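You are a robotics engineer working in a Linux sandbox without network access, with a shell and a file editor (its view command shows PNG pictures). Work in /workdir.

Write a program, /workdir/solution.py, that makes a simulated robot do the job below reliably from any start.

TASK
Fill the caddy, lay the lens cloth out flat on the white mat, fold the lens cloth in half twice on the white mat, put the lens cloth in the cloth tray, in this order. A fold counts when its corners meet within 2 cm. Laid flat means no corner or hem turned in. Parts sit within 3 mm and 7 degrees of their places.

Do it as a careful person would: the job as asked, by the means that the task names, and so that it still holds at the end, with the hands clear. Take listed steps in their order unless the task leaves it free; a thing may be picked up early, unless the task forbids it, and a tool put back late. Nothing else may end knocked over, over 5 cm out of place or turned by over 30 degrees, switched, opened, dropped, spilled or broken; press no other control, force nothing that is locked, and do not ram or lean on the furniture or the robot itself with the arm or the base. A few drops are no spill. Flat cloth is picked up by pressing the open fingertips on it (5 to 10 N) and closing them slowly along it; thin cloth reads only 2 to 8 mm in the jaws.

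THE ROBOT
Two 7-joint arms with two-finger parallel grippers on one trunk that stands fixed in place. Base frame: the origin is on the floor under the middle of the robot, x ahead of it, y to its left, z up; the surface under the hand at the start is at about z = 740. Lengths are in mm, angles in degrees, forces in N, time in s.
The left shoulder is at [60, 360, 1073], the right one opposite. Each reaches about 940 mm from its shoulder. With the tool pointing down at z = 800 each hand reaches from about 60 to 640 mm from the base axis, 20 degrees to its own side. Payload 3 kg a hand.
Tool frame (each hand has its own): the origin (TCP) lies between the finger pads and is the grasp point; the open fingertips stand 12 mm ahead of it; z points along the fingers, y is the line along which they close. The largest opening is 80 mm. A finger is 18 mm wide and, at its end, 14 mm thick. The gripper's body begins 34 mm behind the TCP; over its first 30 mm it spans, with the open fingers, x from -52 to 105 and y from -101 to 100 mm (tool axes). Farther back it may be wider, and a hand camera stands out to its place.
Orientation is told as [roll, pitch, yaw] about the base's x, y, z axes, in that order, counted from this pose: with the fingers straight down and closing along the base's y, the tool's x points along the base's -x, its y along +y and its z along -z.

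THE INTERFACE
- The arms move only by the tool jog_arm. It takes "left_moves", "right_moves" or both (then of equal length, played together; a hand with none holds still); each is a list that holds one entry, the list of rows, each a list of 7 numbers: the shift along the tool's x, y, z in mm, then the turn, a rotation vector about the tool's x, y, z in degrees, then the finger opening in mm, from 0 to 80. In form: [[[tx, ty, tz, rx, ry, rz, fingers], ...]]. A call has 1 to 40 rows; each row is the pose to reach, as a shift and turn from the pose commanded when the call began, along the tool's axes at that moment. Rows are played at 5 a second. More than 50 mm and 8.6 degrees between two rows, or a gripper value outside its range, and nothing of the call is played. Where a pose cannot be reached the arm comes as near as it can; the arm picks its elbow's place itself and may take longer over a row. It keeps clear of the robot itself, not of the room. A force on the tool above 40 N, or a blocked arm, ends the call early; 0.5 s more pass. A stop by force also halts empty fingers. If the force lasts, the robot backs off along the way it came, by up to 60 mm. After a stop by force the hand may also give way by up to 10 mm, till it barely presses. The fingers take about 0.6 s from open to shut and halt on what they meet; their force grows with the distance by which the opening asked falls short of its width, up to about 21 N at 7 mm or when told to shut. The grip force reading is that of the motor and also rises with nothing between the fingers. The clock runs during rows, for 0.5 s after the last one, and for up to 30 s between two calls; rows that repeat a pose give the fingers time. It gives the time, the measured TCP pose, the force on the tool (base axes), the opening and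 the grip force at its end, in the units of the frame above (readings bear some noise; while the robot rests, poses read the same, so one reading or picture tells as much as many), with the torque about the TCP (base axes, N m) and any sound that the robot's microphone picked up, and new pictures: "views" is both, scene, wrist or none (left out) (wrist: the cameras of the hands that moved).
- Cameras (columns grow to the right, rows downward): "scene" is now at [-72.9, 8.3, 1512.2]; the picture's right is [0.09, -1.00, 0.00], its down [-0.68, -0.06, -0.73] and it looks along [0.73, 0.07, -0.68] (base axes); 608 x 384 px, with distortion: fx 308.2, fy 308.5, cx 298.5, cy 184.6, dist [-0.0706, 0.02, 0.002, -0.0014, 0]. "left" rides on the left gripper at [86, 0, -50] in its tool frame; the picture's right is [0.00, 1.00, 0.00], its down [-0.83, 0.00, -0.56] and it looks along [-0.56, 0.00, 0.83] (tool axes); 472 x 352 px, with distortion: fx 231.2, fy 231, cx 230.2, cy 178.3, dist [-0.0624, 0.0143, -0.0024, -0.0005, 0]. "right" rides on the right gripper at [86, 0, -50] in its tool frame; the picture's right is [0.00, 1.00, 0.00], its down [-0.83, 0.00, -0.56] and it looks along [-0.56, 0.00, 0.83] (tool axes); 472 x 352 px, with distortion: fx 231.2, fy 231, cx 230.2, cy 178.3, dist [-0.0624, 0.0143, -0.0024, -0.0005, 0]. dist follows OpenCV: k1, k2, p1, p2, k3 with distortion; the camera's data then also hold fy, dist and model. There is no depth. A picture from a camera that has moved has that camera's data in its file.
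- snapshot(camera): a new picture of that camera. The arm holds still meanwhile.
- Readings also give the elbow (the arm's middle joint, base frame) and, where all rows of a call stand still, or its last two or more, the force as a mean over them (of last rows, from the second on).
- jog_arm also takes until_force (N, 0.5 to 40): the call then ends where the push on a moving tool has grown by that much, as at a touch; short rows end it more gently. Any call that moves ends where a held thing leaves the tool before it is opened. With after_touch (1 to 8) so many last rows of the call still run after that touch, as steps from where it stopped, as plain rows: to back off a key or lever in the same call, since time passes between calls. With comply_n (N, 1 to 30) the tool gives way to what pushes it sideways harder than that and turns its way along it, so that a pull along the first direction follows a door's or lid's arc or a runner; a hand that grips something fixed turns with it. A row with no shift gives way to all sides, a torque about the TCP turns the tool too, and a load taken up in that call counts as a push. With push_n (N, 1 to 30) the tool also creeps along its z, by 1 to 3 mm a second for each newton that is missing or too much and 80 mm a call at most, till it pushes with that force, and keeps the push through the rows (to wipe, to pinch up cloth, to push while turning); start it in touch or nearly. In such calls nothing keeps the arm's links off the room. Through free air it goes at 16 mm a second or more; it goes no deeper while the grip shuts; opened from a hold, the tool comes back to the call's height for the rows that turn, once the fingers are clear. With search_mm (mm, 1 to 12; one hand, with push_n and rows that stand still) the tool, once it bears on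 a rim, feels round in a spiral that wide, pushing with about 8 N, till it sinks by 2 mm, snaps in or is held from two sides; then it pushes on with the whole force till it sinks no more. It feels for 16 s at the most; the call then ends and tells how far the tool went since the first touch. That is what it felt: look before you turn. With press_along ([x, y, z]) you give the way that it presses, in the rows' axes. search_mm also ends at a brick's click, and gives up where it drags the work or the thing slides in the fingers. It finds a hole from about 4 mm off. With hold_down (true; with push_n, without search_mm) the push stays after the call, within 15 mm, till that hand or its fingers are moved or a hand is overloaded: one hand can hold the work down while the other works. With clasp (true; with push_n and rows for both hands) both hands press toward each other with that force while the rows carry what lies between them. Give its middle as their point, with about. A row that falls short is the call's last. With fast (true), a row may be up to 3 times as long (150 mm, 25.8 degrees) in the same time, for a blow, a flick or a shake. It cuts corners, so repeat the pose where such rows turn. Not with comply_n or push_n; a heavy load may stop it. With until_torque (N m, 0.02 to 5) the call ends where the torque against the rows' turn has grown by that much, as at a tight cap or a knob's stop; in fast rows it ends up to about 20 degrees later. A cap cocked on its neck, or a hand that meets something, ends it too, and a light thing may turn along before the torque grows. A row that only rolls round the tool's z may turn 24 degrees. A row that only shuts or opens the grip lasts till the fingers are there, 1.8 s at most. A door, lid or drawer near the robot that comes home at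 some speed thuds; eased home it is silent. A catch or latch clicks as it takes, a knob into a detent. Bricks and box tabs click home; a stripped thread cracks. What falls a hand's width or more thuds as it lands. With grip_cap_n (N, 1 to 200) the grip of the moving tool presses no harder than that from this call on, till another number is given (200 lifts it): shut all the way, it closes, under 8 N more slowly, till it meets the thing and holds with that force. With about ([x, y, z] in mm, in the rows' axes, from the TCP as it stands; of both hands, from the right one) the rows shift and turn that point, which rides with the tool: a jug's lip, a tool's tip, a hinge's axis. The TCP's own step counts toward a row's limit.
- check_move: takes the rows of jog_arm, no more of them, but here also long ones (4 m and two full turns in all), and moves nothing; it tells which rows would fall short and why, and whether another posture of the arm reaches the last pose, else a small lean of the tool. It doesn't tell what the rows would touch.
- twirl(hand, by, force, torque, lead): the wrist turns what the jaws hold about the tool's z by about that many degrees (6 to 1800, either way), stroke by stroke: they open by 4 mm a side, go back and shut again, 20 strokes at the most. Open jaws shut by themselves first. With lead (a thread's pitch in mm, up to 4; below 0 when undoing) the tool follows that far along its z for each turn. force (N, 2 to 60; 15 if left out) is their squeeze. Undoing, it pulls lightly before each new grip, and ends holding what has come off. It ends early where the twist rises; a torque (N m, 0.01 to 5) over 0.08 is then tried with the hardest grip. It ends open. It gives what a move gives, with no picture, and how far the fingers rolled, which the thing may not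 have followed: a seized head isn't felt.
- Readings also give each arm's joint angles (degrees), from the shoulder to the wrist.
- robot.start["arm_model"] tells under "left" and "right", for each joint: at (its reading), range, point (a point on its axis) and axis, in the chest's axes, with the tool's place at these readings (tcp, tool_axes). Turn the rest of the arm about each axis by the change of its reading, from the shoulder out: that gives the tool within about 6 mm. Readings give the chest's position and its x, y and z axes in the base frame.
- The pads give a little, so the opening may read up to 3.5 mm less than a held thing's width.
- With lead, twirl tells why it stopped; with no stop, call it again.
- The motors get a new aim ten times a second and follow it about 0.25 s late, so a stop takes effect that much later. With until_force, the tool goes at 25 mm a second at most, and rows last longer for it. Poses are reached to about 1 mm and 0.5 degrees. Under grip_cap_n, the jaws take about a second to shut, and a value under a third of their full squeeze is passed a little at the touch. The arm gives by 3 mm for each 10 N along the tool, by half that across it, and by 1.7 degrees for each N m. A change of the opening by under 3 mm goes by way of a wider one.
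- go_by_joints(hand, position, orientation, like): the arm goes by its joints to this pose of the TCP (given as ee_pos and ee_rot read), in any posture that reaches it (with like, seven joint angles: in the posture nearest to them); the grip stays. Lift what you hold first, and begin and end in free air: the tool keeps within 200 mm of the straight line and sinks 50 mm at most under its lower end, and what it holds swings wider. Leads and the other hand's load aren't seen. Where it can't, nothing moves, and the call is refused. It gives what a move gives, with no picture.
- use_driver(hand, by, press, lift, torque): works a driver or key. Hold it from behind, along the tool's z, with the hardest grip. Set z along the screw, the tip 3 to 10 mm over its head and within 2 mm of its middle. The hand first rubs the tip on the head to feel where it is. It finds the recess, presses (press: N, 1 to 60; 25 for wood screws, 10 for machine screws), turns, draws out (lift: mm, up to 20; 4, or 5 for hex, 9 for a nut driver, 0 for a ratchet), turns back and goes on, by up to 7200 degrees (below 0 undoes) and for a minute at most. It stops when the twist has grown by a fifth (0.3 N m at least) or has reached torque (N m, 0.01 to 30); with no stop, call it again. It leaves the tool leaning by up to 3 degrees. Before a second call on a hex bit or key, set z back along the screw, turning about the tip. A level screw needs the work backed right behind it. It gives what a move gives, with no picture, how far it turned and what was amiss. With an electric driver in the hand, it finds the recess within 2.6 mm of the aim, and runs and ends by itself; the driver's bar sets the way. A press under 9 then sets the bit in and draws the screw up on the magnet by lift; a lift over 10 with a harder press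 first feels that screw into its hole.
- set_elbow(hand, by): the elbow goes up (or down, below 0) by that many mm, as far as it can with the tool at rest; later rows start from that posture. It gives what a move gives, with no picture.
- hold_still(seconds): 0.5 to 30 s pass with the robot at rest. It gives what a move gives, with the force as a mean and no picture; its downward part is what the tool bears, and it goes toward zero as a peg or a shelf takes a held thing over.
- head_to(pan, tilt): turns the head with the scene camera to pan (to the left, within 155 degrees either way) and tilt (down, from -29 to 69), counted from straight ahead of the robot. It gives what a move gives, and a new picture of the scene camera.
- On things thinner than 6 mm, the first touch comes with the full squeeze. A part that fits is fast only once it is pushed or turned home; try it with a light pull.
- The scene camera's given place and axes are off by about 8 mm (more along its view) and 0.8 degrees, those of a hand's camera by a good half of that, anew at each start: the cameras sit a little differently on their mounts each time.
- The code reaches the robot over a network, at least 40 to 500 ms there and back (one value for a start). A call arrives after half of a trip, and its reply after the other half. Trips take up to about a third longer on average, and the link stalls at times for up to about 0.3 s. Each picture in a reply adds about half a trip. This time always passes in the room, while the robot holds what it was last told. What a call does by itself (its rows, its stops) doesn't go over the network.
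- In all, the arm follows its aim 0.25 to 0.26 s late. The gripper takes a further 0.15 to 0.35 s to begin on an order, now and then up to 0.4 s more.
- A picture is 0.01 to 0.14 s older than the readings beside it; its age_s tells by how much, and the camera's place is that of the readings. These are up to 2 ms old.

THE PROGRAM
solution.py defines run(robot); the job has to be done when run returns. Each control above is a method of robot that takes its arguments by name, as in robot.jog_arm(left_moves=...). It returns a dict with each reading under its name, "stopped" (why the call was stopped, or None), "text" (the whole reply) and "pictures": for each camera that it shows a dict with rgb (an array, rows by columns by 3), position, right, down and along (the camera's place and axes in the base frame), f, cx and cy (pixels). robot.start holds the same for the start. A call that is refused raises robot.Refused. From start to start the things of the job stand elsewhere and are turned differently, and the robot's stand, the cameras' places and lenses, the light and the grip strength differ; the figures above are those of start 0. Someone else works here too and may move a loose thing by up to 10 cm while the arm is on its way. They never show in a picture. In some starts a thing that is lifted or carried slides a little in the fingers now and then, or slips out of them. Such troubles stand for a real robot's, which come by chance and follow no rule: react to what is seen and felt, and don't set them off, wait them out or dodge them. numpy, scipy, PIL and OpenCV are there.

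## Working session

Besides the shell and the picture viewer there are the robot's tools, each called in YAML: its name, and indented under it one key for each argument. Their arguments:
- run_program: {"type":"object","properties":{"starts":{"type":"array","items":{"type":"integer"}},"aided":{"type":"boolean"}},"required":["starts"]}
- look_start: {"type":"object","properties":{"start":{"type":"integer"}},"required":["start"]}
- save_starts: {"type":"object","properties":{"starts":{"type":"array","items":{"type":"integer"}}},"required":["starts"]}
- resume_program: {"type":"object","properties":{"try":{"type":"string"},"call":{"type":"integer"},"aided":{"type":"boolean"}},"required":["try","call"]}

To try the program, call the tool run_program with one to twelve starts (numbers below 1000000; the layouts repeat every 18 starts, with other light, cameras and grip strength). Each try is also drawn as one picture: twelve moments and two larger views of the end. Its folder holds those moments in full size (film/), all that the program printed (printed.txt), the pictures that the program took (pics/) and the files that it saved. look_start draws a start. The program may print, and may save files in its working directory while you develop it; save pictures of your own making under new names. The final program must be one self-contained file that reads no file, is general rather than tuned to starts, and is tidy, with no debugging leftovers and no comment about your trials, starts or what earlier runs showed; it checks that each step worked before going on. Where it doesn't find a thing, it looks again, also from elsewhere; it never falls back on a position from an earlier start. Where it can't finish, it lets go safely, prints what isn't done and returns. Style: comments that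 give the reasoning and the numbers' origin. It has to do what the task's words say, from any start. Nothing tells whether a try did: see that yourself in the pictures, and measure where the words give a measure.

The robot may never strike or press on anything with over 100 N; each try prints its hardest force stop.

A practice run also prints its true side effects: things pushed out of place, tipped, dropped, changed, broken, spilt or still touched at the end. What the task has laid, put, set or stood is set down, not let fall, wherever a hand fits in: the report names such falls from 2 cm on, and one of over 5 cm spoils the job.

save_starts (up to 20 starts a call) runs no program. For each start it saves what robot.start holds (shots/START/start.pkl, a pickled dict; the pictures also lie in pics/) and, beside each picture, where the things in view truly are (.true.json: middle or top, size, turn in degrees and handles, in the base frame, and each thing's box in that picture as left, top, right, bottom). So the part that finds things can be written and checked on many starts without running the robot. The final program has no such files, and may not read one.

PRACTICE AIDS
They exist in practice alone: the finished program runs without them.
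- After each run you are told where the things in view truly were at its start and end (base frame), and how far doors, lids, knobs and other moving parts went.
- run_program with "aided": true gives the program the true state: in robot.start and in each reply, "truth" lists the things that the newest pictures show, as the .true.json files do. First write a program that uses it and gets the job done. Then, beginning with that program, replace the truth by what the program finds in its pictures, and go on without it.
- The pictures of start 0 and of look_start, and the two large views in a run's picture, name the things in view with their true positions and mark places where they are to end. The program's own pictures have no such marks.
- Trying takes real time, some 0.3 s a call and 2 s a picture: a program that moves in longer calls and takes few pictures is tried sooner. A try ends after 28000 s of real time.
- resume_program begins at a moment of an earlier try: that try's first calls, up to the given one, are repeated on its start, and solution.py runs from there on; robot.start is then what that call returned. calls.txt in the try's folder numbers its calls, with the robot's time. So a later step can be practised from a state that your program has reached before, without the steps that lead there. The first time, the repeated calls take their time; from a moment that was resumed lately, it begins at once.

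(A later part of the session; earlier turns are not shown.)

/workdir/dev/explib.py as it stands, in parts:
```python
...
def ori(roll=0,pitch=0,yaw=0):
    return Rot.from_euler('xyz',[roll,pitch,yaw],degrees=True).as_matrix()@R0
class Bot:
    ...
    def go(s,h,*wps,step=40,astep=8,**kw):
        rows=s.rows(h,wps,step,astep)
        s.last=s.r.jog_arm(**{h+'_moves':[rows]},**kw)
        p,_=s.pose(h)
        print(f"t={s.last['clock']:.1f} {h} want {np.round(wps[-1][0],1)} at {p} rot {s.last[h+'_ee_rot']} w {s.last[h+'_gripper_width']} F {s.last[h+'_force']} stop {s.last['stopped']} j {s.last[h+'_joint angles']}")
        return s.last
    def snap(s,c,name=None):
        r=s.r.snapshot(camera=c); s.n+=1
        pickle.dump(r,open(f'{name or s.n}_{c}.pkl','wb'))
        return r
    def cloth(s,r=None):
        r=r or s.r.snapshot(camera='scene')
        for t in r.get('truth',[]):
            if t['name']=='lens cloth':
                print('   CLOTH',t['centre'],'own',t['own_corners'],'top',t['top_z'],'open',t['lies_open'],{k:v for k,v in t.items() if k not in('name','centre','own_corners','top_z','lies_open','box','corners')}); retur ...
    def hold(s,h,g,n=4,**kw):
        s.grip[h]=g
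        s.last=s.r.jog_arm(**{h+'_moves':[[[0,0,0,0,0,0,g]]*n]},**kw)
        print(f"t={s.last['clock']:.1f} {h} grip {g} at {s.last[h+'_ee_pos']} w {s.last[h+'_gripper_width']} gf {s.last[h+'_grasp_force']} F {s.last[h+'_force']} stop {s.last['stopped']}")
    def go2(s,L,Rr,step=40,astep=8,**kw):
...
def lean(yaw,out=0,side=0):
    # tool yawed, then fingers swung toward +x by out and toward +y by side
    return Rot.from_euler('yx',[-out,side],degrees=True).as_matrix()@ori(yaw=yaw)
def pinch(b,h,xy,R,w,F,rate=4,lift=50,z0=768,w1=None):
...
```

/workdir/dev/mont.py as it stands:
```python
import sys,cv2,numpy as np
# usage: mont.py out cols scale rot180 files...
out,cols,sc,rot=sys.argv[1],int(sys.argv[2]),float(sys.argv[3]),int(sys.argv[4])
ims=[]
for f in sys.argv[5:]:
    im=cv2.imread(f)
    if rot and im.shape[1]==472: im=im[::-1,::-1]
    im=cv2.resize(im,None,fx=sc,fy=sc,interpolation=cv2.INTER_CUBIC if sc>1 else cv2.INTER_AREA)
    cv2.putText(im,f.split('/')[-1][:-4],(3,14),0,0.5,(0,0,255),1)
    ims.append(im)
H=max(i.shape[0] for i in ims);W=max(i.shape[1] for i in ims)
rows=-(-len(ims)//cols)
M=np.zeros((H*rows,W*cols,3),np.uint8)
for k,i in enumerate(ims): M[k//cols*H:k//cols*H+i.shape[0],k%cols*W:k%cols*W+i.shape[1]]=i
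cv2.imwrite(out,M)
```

View /workdir/tmp/a.png

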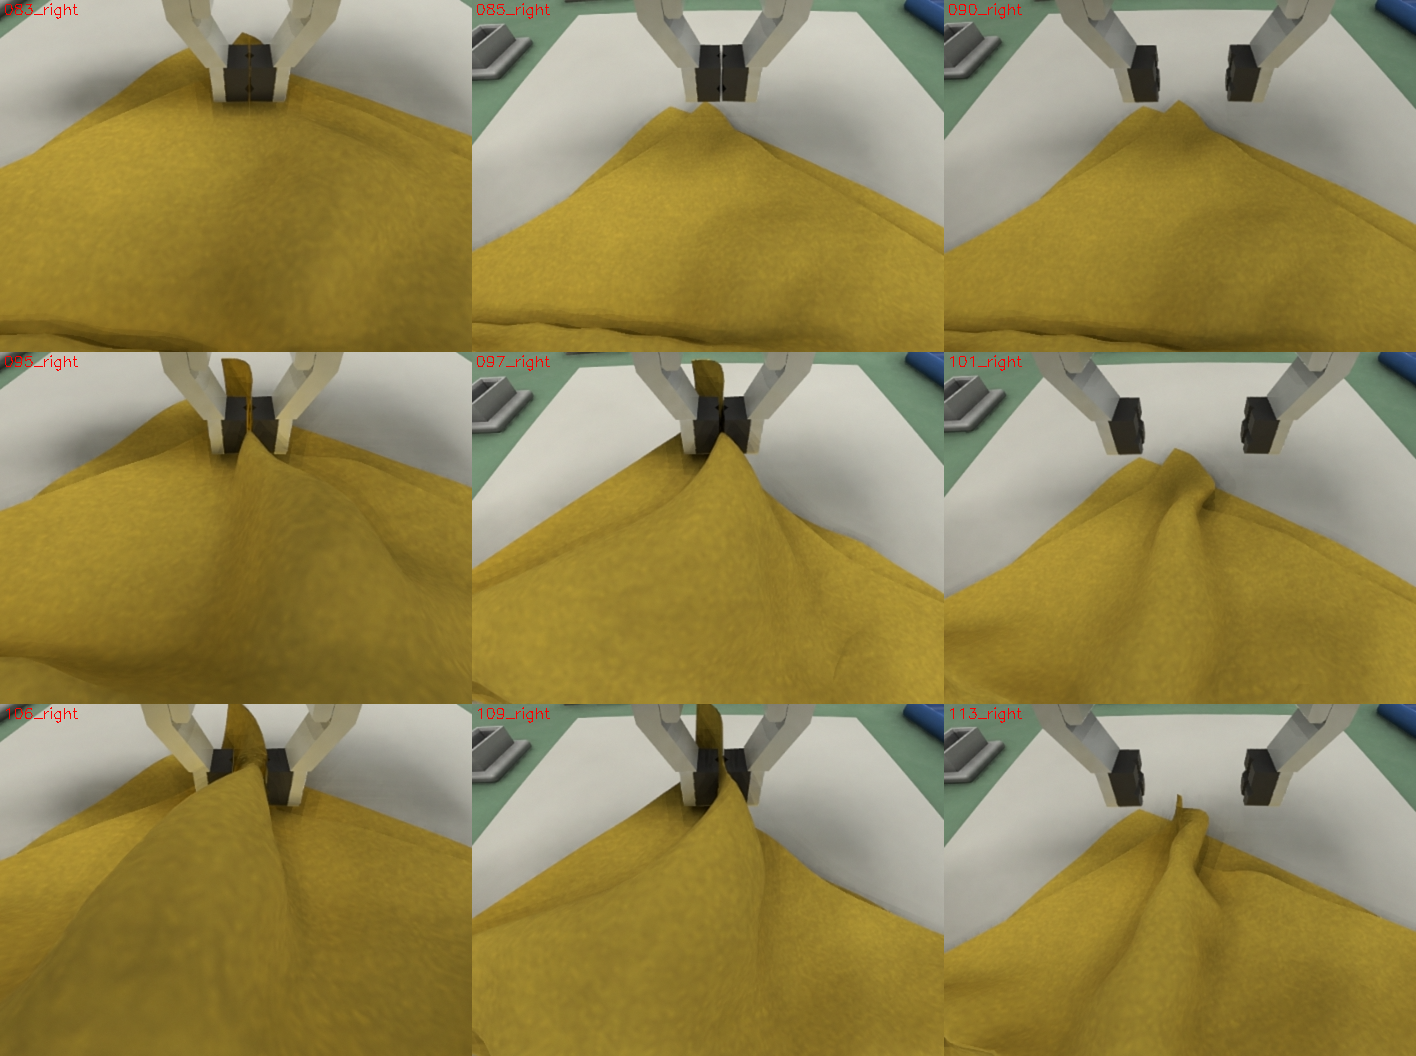

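```bash
cd /workdir; cat dev/explib.py > solution.py; cat >> solution.py <<'E'
def run(robot):
    b=Bot(robot); t0=time.time(); b.grip['left']=0
    R=ori(yaw=0)
    pinch(b,'right',[688,100],R,48,5,lift=40)
    b.go2([([620,260,900],ori(yaw=-90)),([700,215,1080],ori(yaw=-90))],[([660,60,920],ori(yaw=-20)),([700,-15,1080],ori(yaw=-50))],step=30)
    b.cloth()
    for d in (120,126,132,138):
        b.go2([([700,100+d,1080],ori(yaw=-90))],[([700,100-d,1080],ori(yaw=-50))],step=25)
        if abs(b.last['left_force'][1])>1.5: break
    b.cloth(); b.snap('left'); b.snap('right')
    d-=4
    def both(x,z,out): return ([x,100+d,z],lean(-90,out)),([x,100-d,z],lean(-50,out))
    W=[both(880,1060,30)]
    b.go2(*zip(*W),step=30); b.cloth()
    W=[both(880,1015,30),both(850,980,25),both(780,900,15),both(680,800,10),both(615,762,10)]
    b.go2(*zip(*W),step=22); b.cloth()
    b.snap('left'); b.snap('right')
    b.grip={'left':25,'right':40}
    b.go2(*zip(*[both(615,762,10)]*3))
    b.go2(*zip(*[both(605,790,10),both(560,900,0)]),step=25)
    b.go2([([500,500,1000],ori(),80)],[([600,60,1000],ori(pitch=10),80)]); b.cloth(b.snap('right'))
    print(time.time()-t0)
E
```

```text
(no output)
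```

resume_program:
  try: "runs/007_start0"
  call: 61
  aided: true

```text
start 0: the program ran to its end; ended at 112 s after 25 calls; force stops 0; side effects: none; picture: runs/010_start0/film.png
truly, at the start (base frame, mm): air blower middle [728.0, 377.0, 794.0], turned 11.0 degrees; fluid bottle middle [697.0, 539.0, 782.0], turned 88.0 degrees; swab tube middle [704.0, 437.0, 780.0], turned -103.0 degrees; dust brush middle [677.0, 316.0, 773.0], turned 123.0 degrees; tissue pack middle [609.0, 508.0, 770.0], turned -55.0 degrees; lens cloth middle [636.0, -218.0, 760.0], its own corners [[706.0, -206.0, 741.0], [669.0, -293.0, 753.0], [651.0, -304.0, 744.0], [641.0, -154.0, 741.0]], 22% lying open; white mat top [740.0, 100.0, 742.0], turned -90.0 degrees; clean tray top [850.0, -239.0, 744.0], turned -83.0 degrees; cloth tray middle [850.0, -239.0, 750.0], turned -83.0 degrees
truly, at the end (base frame, mm): air blower middle [728.0, 377.0, 794.0], turned 11.0 degrees; fluid bottle middle [697.0, 539.0, 782.0], turned 88.0 degrees; swab tube middle [704.0, 437.0, 780.0], turned -103.0 degrees; dust brush middle [677.0, 316.0, 773.0], turned 123.0 degrees; tissue pack middle [609.0, 508.0, 770.0], turned -55.0 degrees; lens cloth middle [771.0, 193.0, 756.0], its own corners [[630.0, 245.0, 748.0], [822.0, 245.0, 764.0], [797.0, 131.0, 755.0], [825.0, 286.0, 741.0]], 35% lying open; white mat top [740.0, 100.0, 742.0], turned -90.0 degrees; clean tray top [850.0, -239.0, 744.0], turned -83.0 degrees; caddy middle [810.0, 415.0, 752.0], turned -90.0 degrees
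 left want [ 700  238 1080] at [699.8, 237.6, 1080.4] rot [0.2, 0.0, -90.1] w 1.8 F [0.6, 0.0, 0.1] stop None j [-15.  20.  31.  93. -11.  69. -72.]
t=97.4 right want [ 700  -38 1080] at [699.6, -38.2, 1079.4] rot [-0.3, -0.2, -49.9] w 0.5 F [-0.7, -0.4, 0.4] stop None j [ 62.  44. -55.  70.  35.  83.  60.]
   CLOTH [689.0, 206.0, 900.0] own [[700.0, 247.0, 1061.0], [714.0, 270.0, 855.0], [685.0, 105.0, 743.0], [756.0, 270.0, 857.0]] top 1086.0 open 0.12 {}
t=100.3 left want [ 880  234 1060] at [879.4, 233.2, 1059.9] rot [29.9, -0.1, -90.0] w 1.8 F [0.3, -1.1, -0.2] stop None j [ -6.  42.  22.  72. -28.  41. -66.]
t=100.3 right want [ 880  -34 1060] at [878.8, -35.4, 1059.5] rot [23.8, -18.5, -54.1] w 0.5 F [-0.1, 0.0, 1.1] stop None j [ 35.  70. -48.  26.  36.  63.  69.]
   CLOTH [869.0, 207.0, 880.0] own [[889.0, 242.0, 1043.0], [907.0, 264.0, 834.0], [789.0, 136.0, 743.0], [954.0, 262.0, 841.0]] top 1064.0 open 0.13 {}
t=105.5 left want [615 234 762] at [616.2, 234.9, 762.1] rot [10.0, 0.1, -90.1] w 1.8 F [-0.3, 0.8, 2.8] stop None j [ -3.  36.  12. 125. -37.  13. -48.]
t=105.5 right want [615 -34 762] at [616.2, -33.5, 762.0] rot [7.7, -6.6, -50.3] w 0.5 F [0.0, 0.4, -0.1] stop None j [ 64.  49. -32. 107.  40.  26.  57.]
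   CLOTH [770.0, 194.0, 756.0] own [[620.0, 244.0, 743.0], [822.0, 245.0, 764.0], [797.0, 132.0, 754.0], [826.0, 286.0, 741.0]] top 785.0 open 0.35 {}
t=106.9 left want [615 234 762] at [615.0, 234.0, 760.5] rot [10.0, 0.1, -90.0] w 24.9 F [-0.4, 0.2, -0.8] stop None j [ -2.  36.  11. 125. -37.  13. -48.]
t=106.9 right want [615 -34 762] at [615.3, -33.8, 762.1] rot [7.6, -6.6, -50.3] w 39.6 F [0.0, 0.3, 0.6] stop None j [ 64.  49. -32. 108.  40.  26.  57.]
t=108.8 left want [560 234 900] at [559.1, 234.8, 899.9] rot [0.1, 0.0, -90.0] w 24.9 F [0.2, 0.1, -0.5] stop None j [-19.  12.  33. 134. -11.  36. -68.]
t=108.8 right want [560 -34 900] at [560.3, -35.2, 900.2] rot [0.0, 0.2, -50.3] w 39.6 F [0.7, 0.5, -0.6] stop None j [ 75.  29. -44. 116.  28.  46.  65.]
t=111.8 left want [ 500  500 1000] at [500.2, 500.7, 1000.7] rot [-0.3, -0.2, 0.4] w 80.1 F [0.2, 0.3, 0.7] stop None j [-35. -10.  17. 140.   4.  49. -20.]
t=111.8 right want [ 600   60 1000] at [598.9, 59.8, 999.9] rot [-0.1, 9.9, 0.0] w 79.8 F [-0.2, -0.4, 0.0] stop None j [ 59.  36. -30.  80.  23.  78.  25.]
   CLOTH [771.0, 193.0, 756.0] own [[630.0, 245.0, 748.0], [822.0, 245.0, 764.0], [797.0, 131.0, 755.0], [825.0, 286.0, 741.0]] top 784.0 open 0.35 {}
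118.00740337371826
```

```bash
cd /workdir; R=$(ls -d runs/* | tail -1); echo $R; tail -1 $R/calls.txt; grep -E 'PINCH|CLOTH' $R/printed.txt | cut -c1-160; python3 dev/mont.py tmp/a.png 4 0.8 1 $(ls $R/pics/*.png | tail -n 11)
```

```text
runs/010_start0
86 111.9 s snapshot
PINCH [688, 100] 48 5 4 -> [688.6, 101.1, 756.3] w 1.0 [-0.2, -1.7, 4.3] None
   CLOTH [620.0, 110.0, 747.0] own [[584.0, 300.0, 746.0], [731.0, 134.0, 743.0], [575.0, -85.0, 741.0], [729.0, 111.0, 750.0]] top 771.0 open 0.42 {}
   CLOTH [693.0, 184.0, 901.0] own [[700.0, 225.0, 1061.0], [697.0, 271.0, 867.0], [657.0, 78.0, 743.0], [726.0, 286.0, 863.0]] top 1086.0 open 0.11 {}
   CLOTH [689.0, 206.0, 900.0] own [[700.0, 247.0, 1061.0], [714.0, 270.0, 855.0], [685.0, 105.0, 743.0], [756.0, 270.0, 857.0]] top 1086.0 open 0.12 {}
   CLOTH [869.0, 207.0, 880.0] own [[889.0, 242.0, 1043.0], [907.0, 264.0, 834.0], [789.0, 136.0, 743.0], [954.0, 262.0, 841.0]] top 1064.0 open 0.13 {}
   CLOTH [770.0, 194.0, 756.0] own [[620.0, 244.0, 743.0], [822.0, 245.0, 764.0], [797.0, 132.0, 754.0], [826.0, 286.0, 741.0]] top 785.0 open 0.35 {}
   CLOTH [771.0, 193.0, 756.0] own [[630.0, 245.0, 748.0], [822.0, 245.0, 764.0], [797.0, 131.0, 755.0], [825.0, 286.0, 741.0]] top 784.0 open 0.35 {}
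```

View /workdir/tmp/a.png

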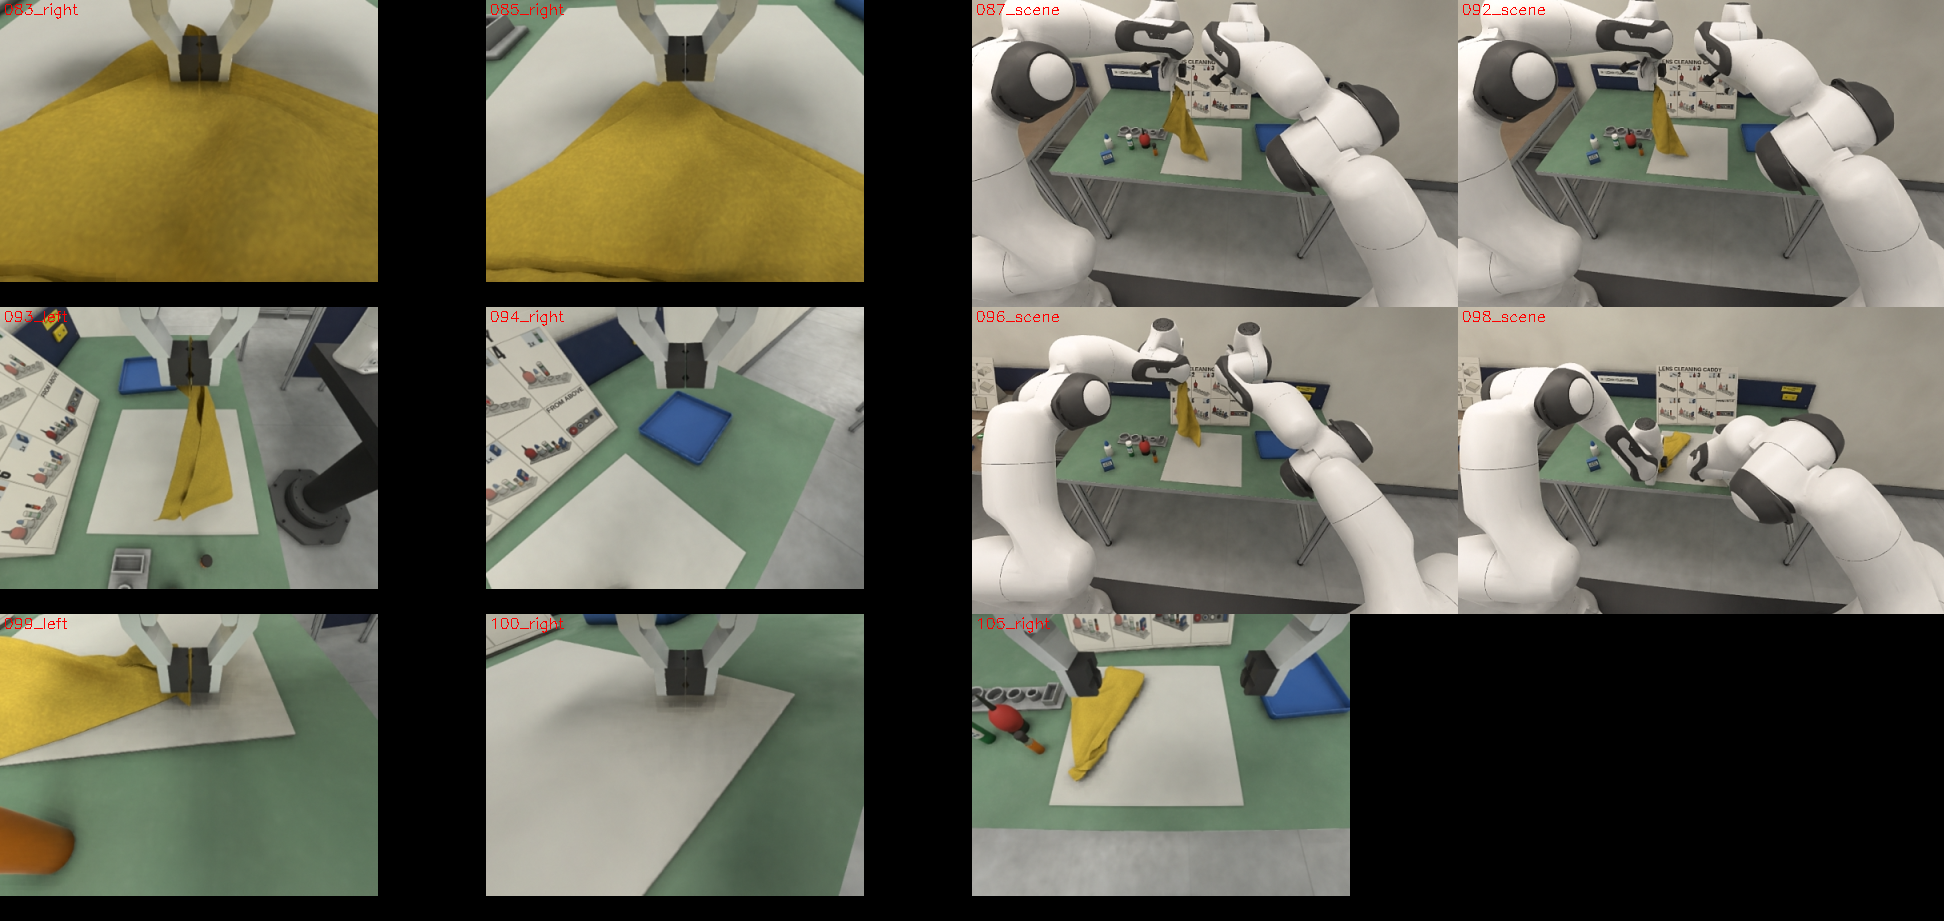

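```bash
cd /workdir; tail -n +62 runs/009_start0/calls.txt | tr '\n' ';'; cat dev/explib.py > solution.py; cat >> solution.py <<'E'
def run(robot):
    b=Bot(robot); t0=time.time(); b.grip={'left':0,'right':0}
    b.go2([([620,260,900],ori(yaw=-90)),([700,205,1080],ori(yaw=-90))],[([660,60,920],ori(yaw=-20)),([700,-5,1080],ori(yaw=-50))],step=30)
    b.cloth()
    for d in (114,120,126,132,138):
        b.go2([([700,100+d,1080],ori(yaw=-90))],[([700,100-d,1080],ori(yaw=-50))],step=25)
        if abs(b.last['left_force'][1])>1.5: break
    b.cloth(); b.snap('left'); b.snap('right')
    d-=4
    def both(x,z,out): return ([x,100+d,z],lean(-90,out)),([x,100-d,z],lean(-50,out))
    W=[both(870,1060,35)]
    b.go2(*zip(*W),step=30); b.cloth()
    W=[both(870,1015,35),both(850,980,25),both(780,900,15),both(680,800,10),both(615,762,10)]
    b.go2(*zip(*W),step=22); b.cloth()
    b.snap('left'); b.snap('right')
    b.grip={'left':25,'right':40}
    b.go2(*zip(*[both(615,762,10)]*3))
    b.go2(*zip(*[both(605,790,10),both(560,900,0)]),step=25)
    b.go2([([500,500,1000],ori(),80)],[([600,60,1000],ori(pitch=10),80)]); b.cloth(b.snap('right'))
    print(time.time()-t0)
E
```

```text
62 79.0 s jog_arm;63 80.7 s jog_arm;64 90.8 s jog_arm;65 90.9 s snapshot;66 92.1 s jog_arm;67 92.1 s snapshot;68 93.3 s jog_arm;69 94.9 s jog_arm;70 96.1 s jog_arm;71 96.2 s snapshot;72 97.6 s jog_arm;73 99.2 s jog_arm;74 108.2 s jog_arm;75 108.2 s snapshot;76 109.4 s jog_arm;77 109.5 s snapshot;78 110.7 s jog_arm;79 112.2 s jog_arm;80 113.2 s jog_arm;81 113.2 s snapshot;82 114.2 s jog_arm;83 115.8 s jog_arm;84 120.0 s jog_arm;85 120.0 s snapshot;86 121.3 s jog_arm;87 121.4 s snapshot;88 122.6 s jog_arm;89 124.2 s jog_arm;90 125.3 s jog_arm;91 125.4 s snapshot;
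```

resume_program:
  try: "runs/009_start0"
  call: 77
  aided: true

```text
start 0: the program ran to its end; ended at 127 s after 16 calls; force stops 0; side effects: none; picture: runs/011_start0/film.png
truly, at the start (base frame, mm): air blower middle [728.0, 377.0, 794.0], turned 11.0 degrees; fluid bottle middle [697.0, 539.0, 782.0], turned 88.0 degrees; swab tube middle [704.0, 437.0, 780.0], turned -103.0 degrees; dust brush middle [677.0, 316.0, 773.0], turned 123.0 degrees; tissue pack middle [609.0, 508.0, 770.0], turned -55.0 degrees; lens cloth middle [636.0, -218.0, 760.0], its own corners [[706.0, -206.0, 741.0], [669.0, -293.0, 753.0], [651.0, -304.0, 744.0], [641.0, -154.0, 741.0]], 22% lying open; white mat top [740.0, 100.0, 742.0], turned -90.0 degrees; clean tray top [850.0, -239.0, 744.0], turned -83.0 degrees; cloth tray middle [850.0, -239.0, 750.0], turned -83.0 degrees
truly, at the end (base frame, mm): air blower middle [728.0, 377.0, 794.0], turned 11.0 degrees; fluid bottle middle [697.0, 539.0, 782.0], turned 88.0 degrees; swab tube middle [704.0, 437.0, 780.0], turned -103.0 degrees; dust brush middle [677.0, 316.0, 773.0], turned 123.0 degrees; tissue pack middle [609.0, 508.0, 770.0], turned -55.0 degrees; lens cloth middle [676.0, 75.0, 749.0], its own corners [[644.0, 197.0, 743.0], [773.0, 194.0, 743.0], [808.0, -46.0, 766.0], [646.0, -39.0, 763.0]], 59% lying open; white mat top [740.0, 100.0, 742.0], turned -90.0 degrees; clean tray top [850.0, -239.0, 744.0], turned -83.0 degrees; caddy middle [810.0, 415.0, 752.0], turned -90.0 degrees
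nt [ 700  214 1080] at [699.4, 212.4, 1080.2] rot [0.4, 0.0, -90.2] w 1.9 F [-0.1, -3.0, -0.4] stop None j [-13.  21.  31.  92. -12.  70. -70.]
t=113.3 right want [ 700  -14 1080] at [699.3, -13.0, 1080.9] rot [-0.2, 0.3, -49.7] w 2.4 F [0.0, 3.2, -0.8] stop None j [ 59.  44. -50.  66.  33.  84.  64.]
   CLOTH [687.0, 82.0, 1004.0] own [[700.0, 221.0, 1061.0], [709.0, 213.0, 923.0], [720.0, -3.0, 862.0], [729.0, -33.0, 1091.0]] top 1095.0 open 0.15 {}
t=115.5 left want [ 870  210 1060] at [870.1, 210.0, 1059.0] rot [34.7, 0.1, -89.8] w 1.9 F [-0.1, -0.7, -1.0] stop None j [ -4.  38.  20.  78. -32.  34. -60.]
t=115.5 right want [ 870  -10 1060] at [871.0, -12.4, 1059.4] rot [27.9, -21.8, -55.6] w 2.4 F [0.7, 0.5, -0.3] stop None j [ 47.  65. -52.  45.  36.  51.  67.]
   CLOTH [864.0, 78.0, 974.0] own [[881.0, 219.0, 1043.0], [848.0, 199.0, 883.0], [913.0, -20.0, 839.0], [890.0, -38.0, 1079.0]] top 1079.0 open 0.15 {}
t=120.5 left want [615 210 762] at [615.9, 211.6, 761.5] rot [10.1, -0.2, -89.9] w 1.9 F [0.5, -0.9, -0.8] stop None j [ -3.  36.  14. 123. -40.  14. -44.]
t=120.5 right want [615 -10 762] at [616.4, -9.0, 761.3] rot [7.9, -6.5, -50.3] w 2.4 F [0.0, 1.0, -0.7] stop None j [ 71.  54. -38. 103.  49.  31.  55.]
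   CLOTH [677.0, 76.0, 750.0] own [[619.0, 220.0, 743.0], [775.0, 192.0, 743.0], [808.0, -40.0, 770.0], [642.0, -35.0, 771.0]] top 773.0 open 0.56 {}
t=121.9 left want [615 210 762] at [614.4, 209.9, 762.2] rot [10.1, 0.3, -89.9] w 24.9 F [0.5, -0.6, 0.3] stop None j [ -2.  36.  13. 123. -41.  15. -43.]
t=121.9 right want [615 -10 762] at [614.7, -10.3, 760.9] rot [7.8, -6.5, -50.2] w 40.5 F [-0.6, 0.2, -0.8] stop None j [ 71.  54. -38. 104.  49.  31.  54.]
t=123.9 left want [560 210 900] at [559.2, 210.7, 899.4] rot [0.0, 0.1, -90.2] w 24.9 F [-1.0, -0.2, -0.2] stop None j [-20.  13.  36. 133. -13.  37. -64.]
t=123.9 right want [560 -10 900] at [559.9, -10.4, 901.1] rot [0.0, -0.1, -50.1] w 40.5 F [-0.5, -0.1, -0.4] stop None j [ 83.  36. -52. 112.  37.  51.  62.]
t=126.9 left want [ 500  500 1000] at [502.0, 500.4, 999.0] rot [-0.3, 0.1, 0.1] w 80.0 F [0.1, 0.7, -0.8] stop None j [-37.  -9.  19. 140.   4.  49. -21.]
t=126.9 right want [ 600   60 1000] at [600.4, 59.9, 998.8] rot [0.1, 10.0, -0.2] w 80.2 F [-0.8, -1.2, -0.1] stop None j [ 66.  40. -41.  80.  30.  80.  22.]
   CLOTH [676.0, 75.0, 749.0] own [[644.0, 197.0, 743.0], [773.0, 194.0, 743.0], [808.0, -46.0, 766.0], [646.0, -39.0, 763.0]] top 771.0 open 0.59 {}
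63.246580362319946
```

```bash
cd /workdir; R=$(ls -d runs/* | tail -1); echo $R; tail -1 $R/calls.txt; grep -E 'PINCH|CLOTH' $R/printed.txt | cut -c1-160; python3 dev/mont.py tmp/a.png 4 0.8 1 $(ls $R/pics/*.png | tail -n 9)
```

```text
runs/011_start0
93 127.0 s snapshot
   CLOTH [686.0, 74.0, 992.0] own [[701.0, 215.0, 1061.0], [693.0, 188.0, 892.0], [731.0, -9.0, 864.0], [728.0, -27.0, 1091.0]] top 1091.0 open 0.17 {}
   CLOTH [687.0, 82.0, 1004.0] own [[700.0, 221.0, 1061.0], [709.0, 213.0, 923.0], [720.0, -3.0, 862.0], [729.0, -33.0, 1091.0]] top 1095.0 open 0.15 {}
   CLOTH [864.0, 78.0, 974.0] own [[881.0, 219.0, 1043.0], [848.0, 199.0, 883.0], [913.0, -20.0, 839.0], [890.0, -38.0, 1079.0]] top 1079.0 open 0.15 {}
   CLOTH [677.0, 76.0, 750.0] own [[619.0, 220.0, 743.0], [775.0, 192.0, 743.0], [808.0, -40.0, 770.0], [642.0, -35.0, 771.0]] top 773.0 open 0.56 {}
   CLOTH [676.0, 75.0, 749.0] own [[644.0, 197.0, 743.0], [773.0, 194.0, 743.0], [808.0, -46.0, 766.0], [646.0, -39.0, 763.0]] top 771.0 open 0.59 {}
```

View /workdir/tmp/a.png

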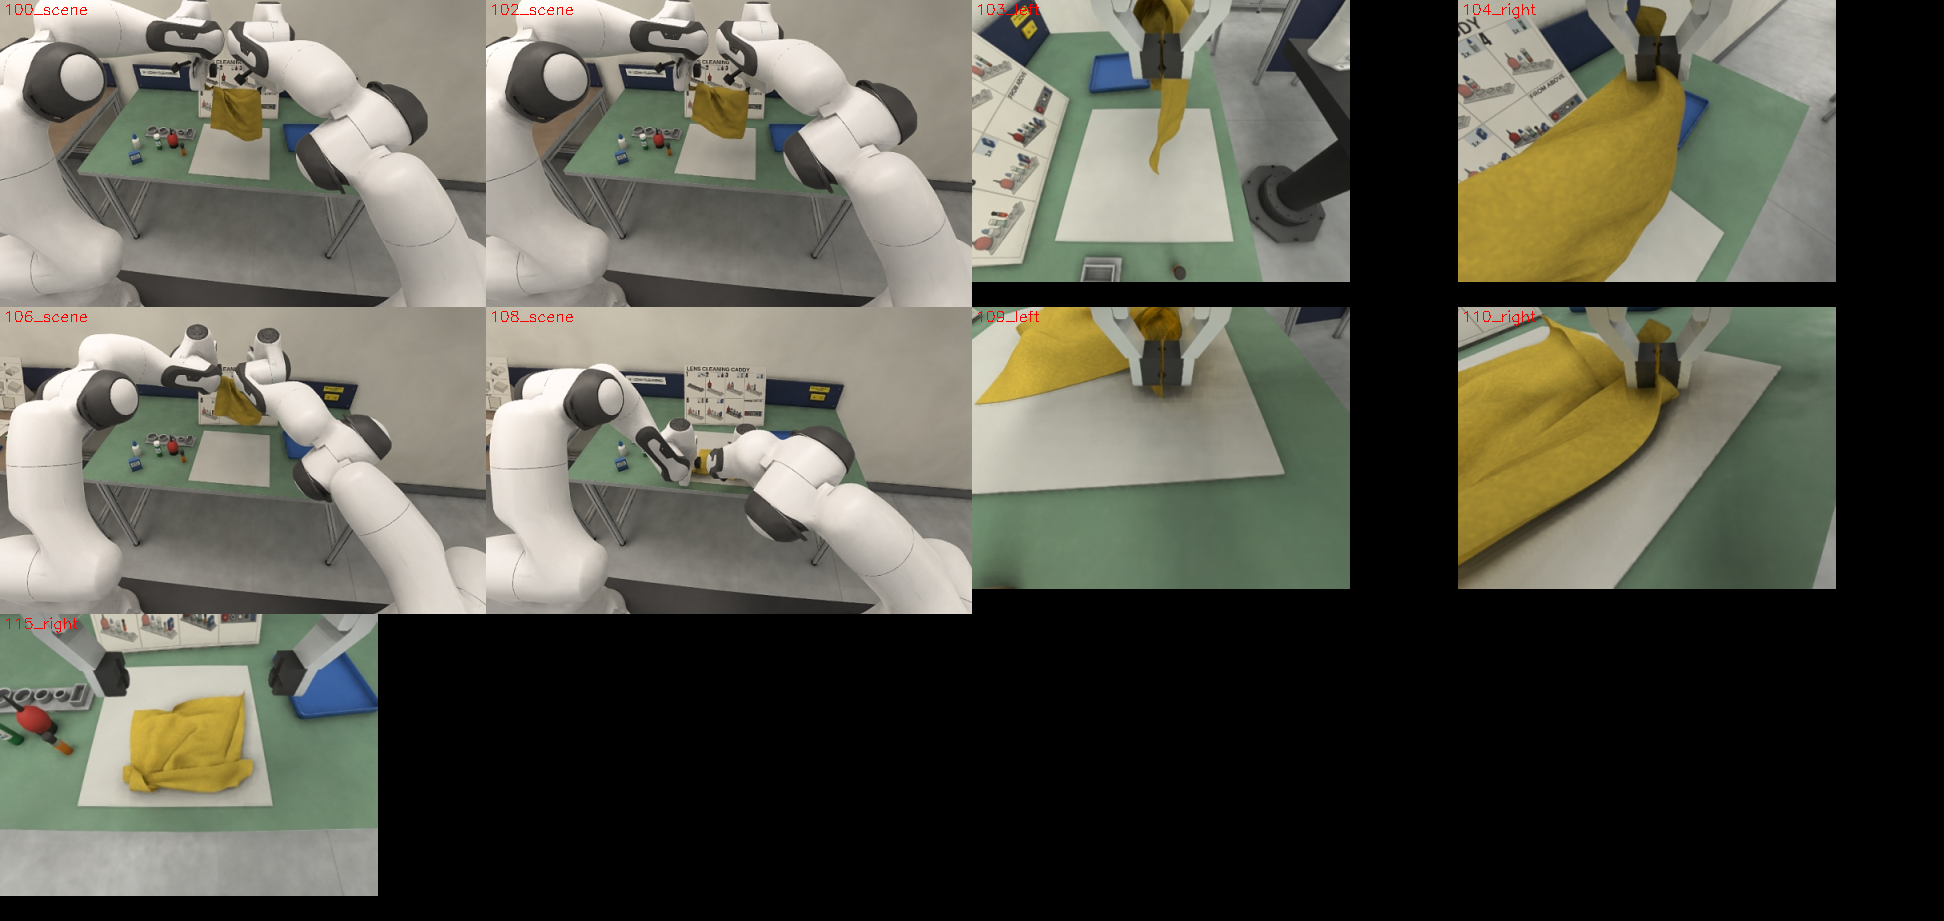

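```bash
cd /workdir; python3 - <<'E'
import cv2,numpy as np
def crop(f,x,y,w,h,s,rot=False):
    im=cv2.imread(f)
    if rot: im=im[::-1,::-1]
    return cv2.resize(im[y:y+h,x:x+w],(int(w*s),int(h*s)),interpolation=cv2.INTER_CUBIC)
a=crop('runs/011_start0/pics/100_scene.png',240,80,120,110,5)
b=crop('runs/011_start0/pics/115_right.png',135,70,200,183,3,True)[:550,:600]
c=crop('runs/007_start0/pics/068_scene.png',210,70,160,146,3.75)
d=crop('runs/007_start0/pics/062_scene.png',220,70,140,128,4.3)
e=crop('runs/007_start0/pics/074_right.png',0,110,240,220,2.5,True)
f=crop('runs/007_start0/pics/054_scene.png',230,40,160,146,3.75)
M=np.zeros((1100,1800,3),np.uint8)
for k,i in enumerate((a,b,c,d,e,f)):
    i=i[:550,:600]; M[k//3*550:k//3*550+i.shape[0],k%3*600:k%3*600+i.shape[1]]=i
cv2.imwrite('tmp/a.png',M)
E
```

```text
(no output)
```

View /workdir/tmp/a.png

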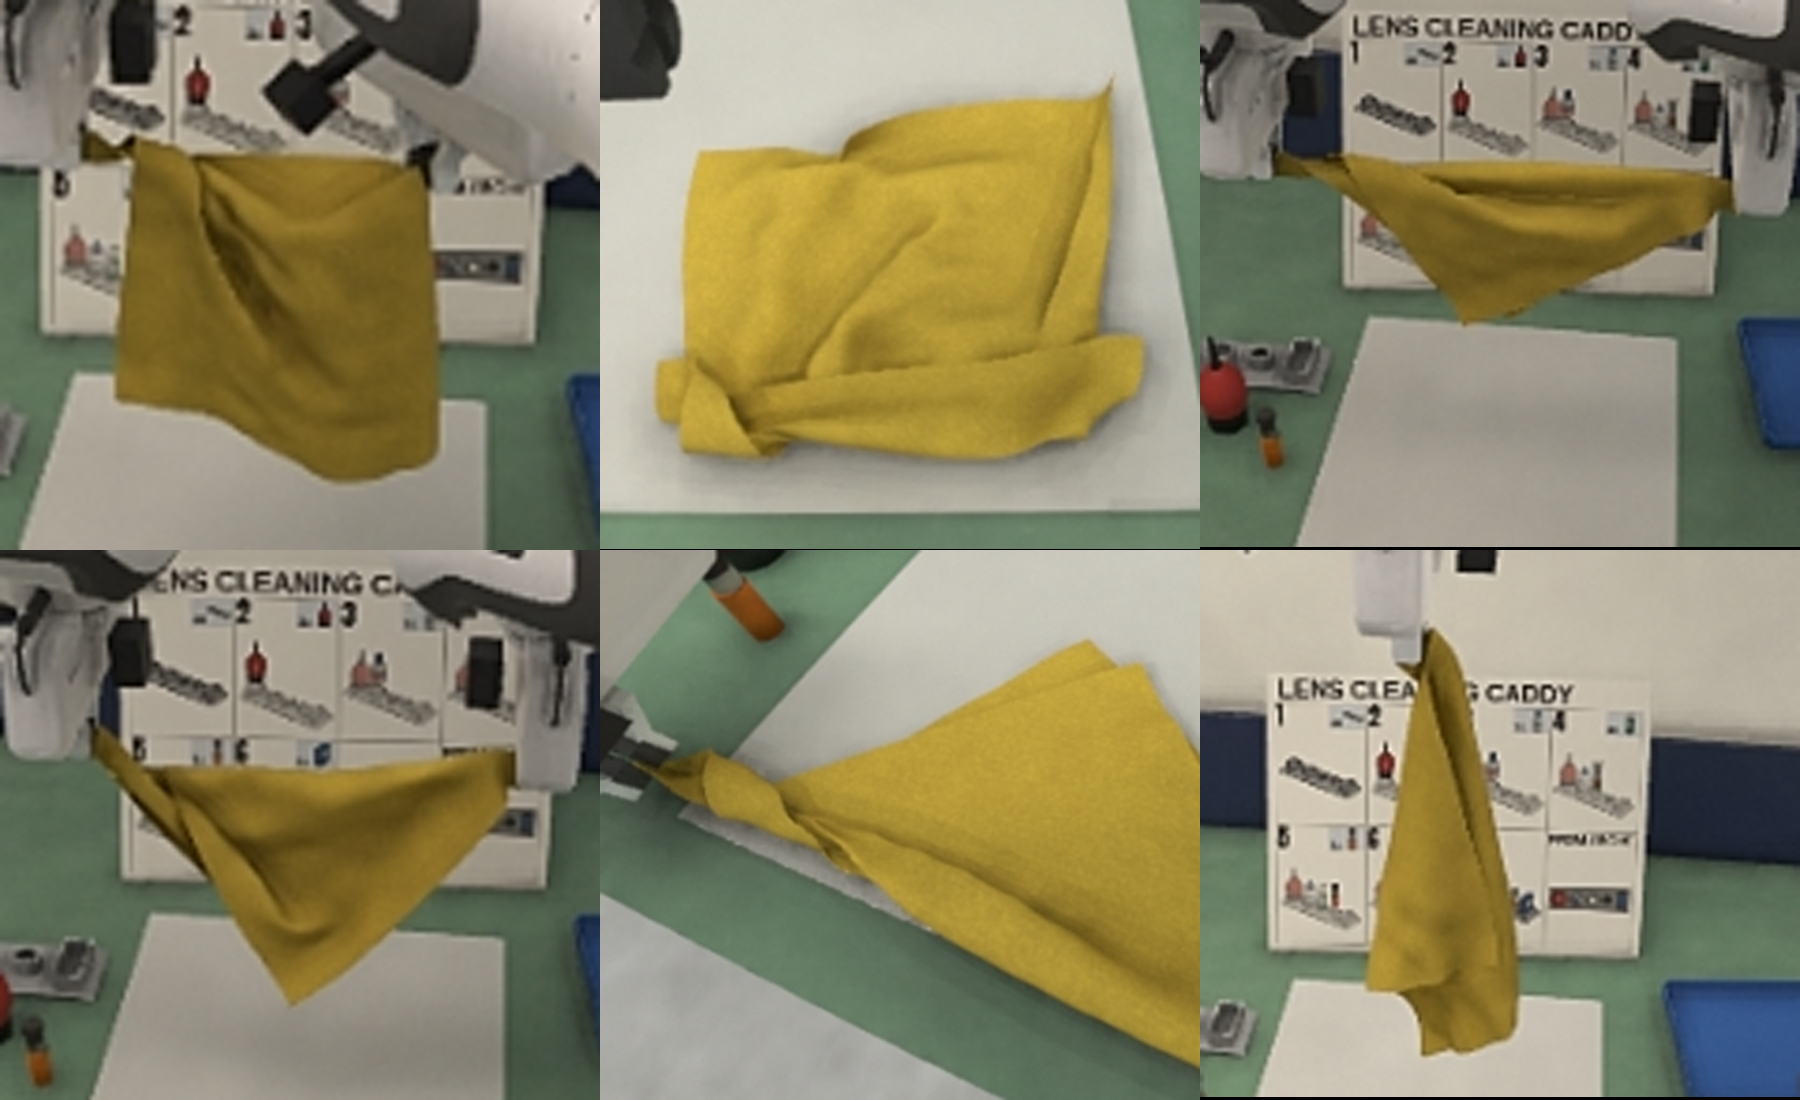

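```bash
cd /workdir; cat dev/explib.py > solution.py; cat >> solution.py <<'E'
def thing(r,n):
    for t in r.get('truth',[]):
        if t['name']==n: return t
def run(robot):
    b=Bot(robot); t0=time.time(); print('T0',t0)
    c=thing(robot.start,'lens cloth'); m=thing(robot.start,'white mat')['top']
    b.go2([([400,650,1050],ori(),80)],[([400,-650,1050],ori(),80)])
    b.snap('scene')
    x,y,_=c['centre']; x=max(x,575)
    b.go('right',([x,y,950],ori(),80)); b.snap('right')
    b.go('right',([x,y,820],ori(),50))
    b.go('right',([x,y,770],ori(),50),step=12)
    b.hold('right',0,2)
    b.go('right',([x,y,900],ori()),([600,m[1]*0.5-50,1150],ori(yaw=45)),step=30)
    b.cloth()
    print('T1',time.time(),time.time()-t0)
E
```

```text
(no output)
```

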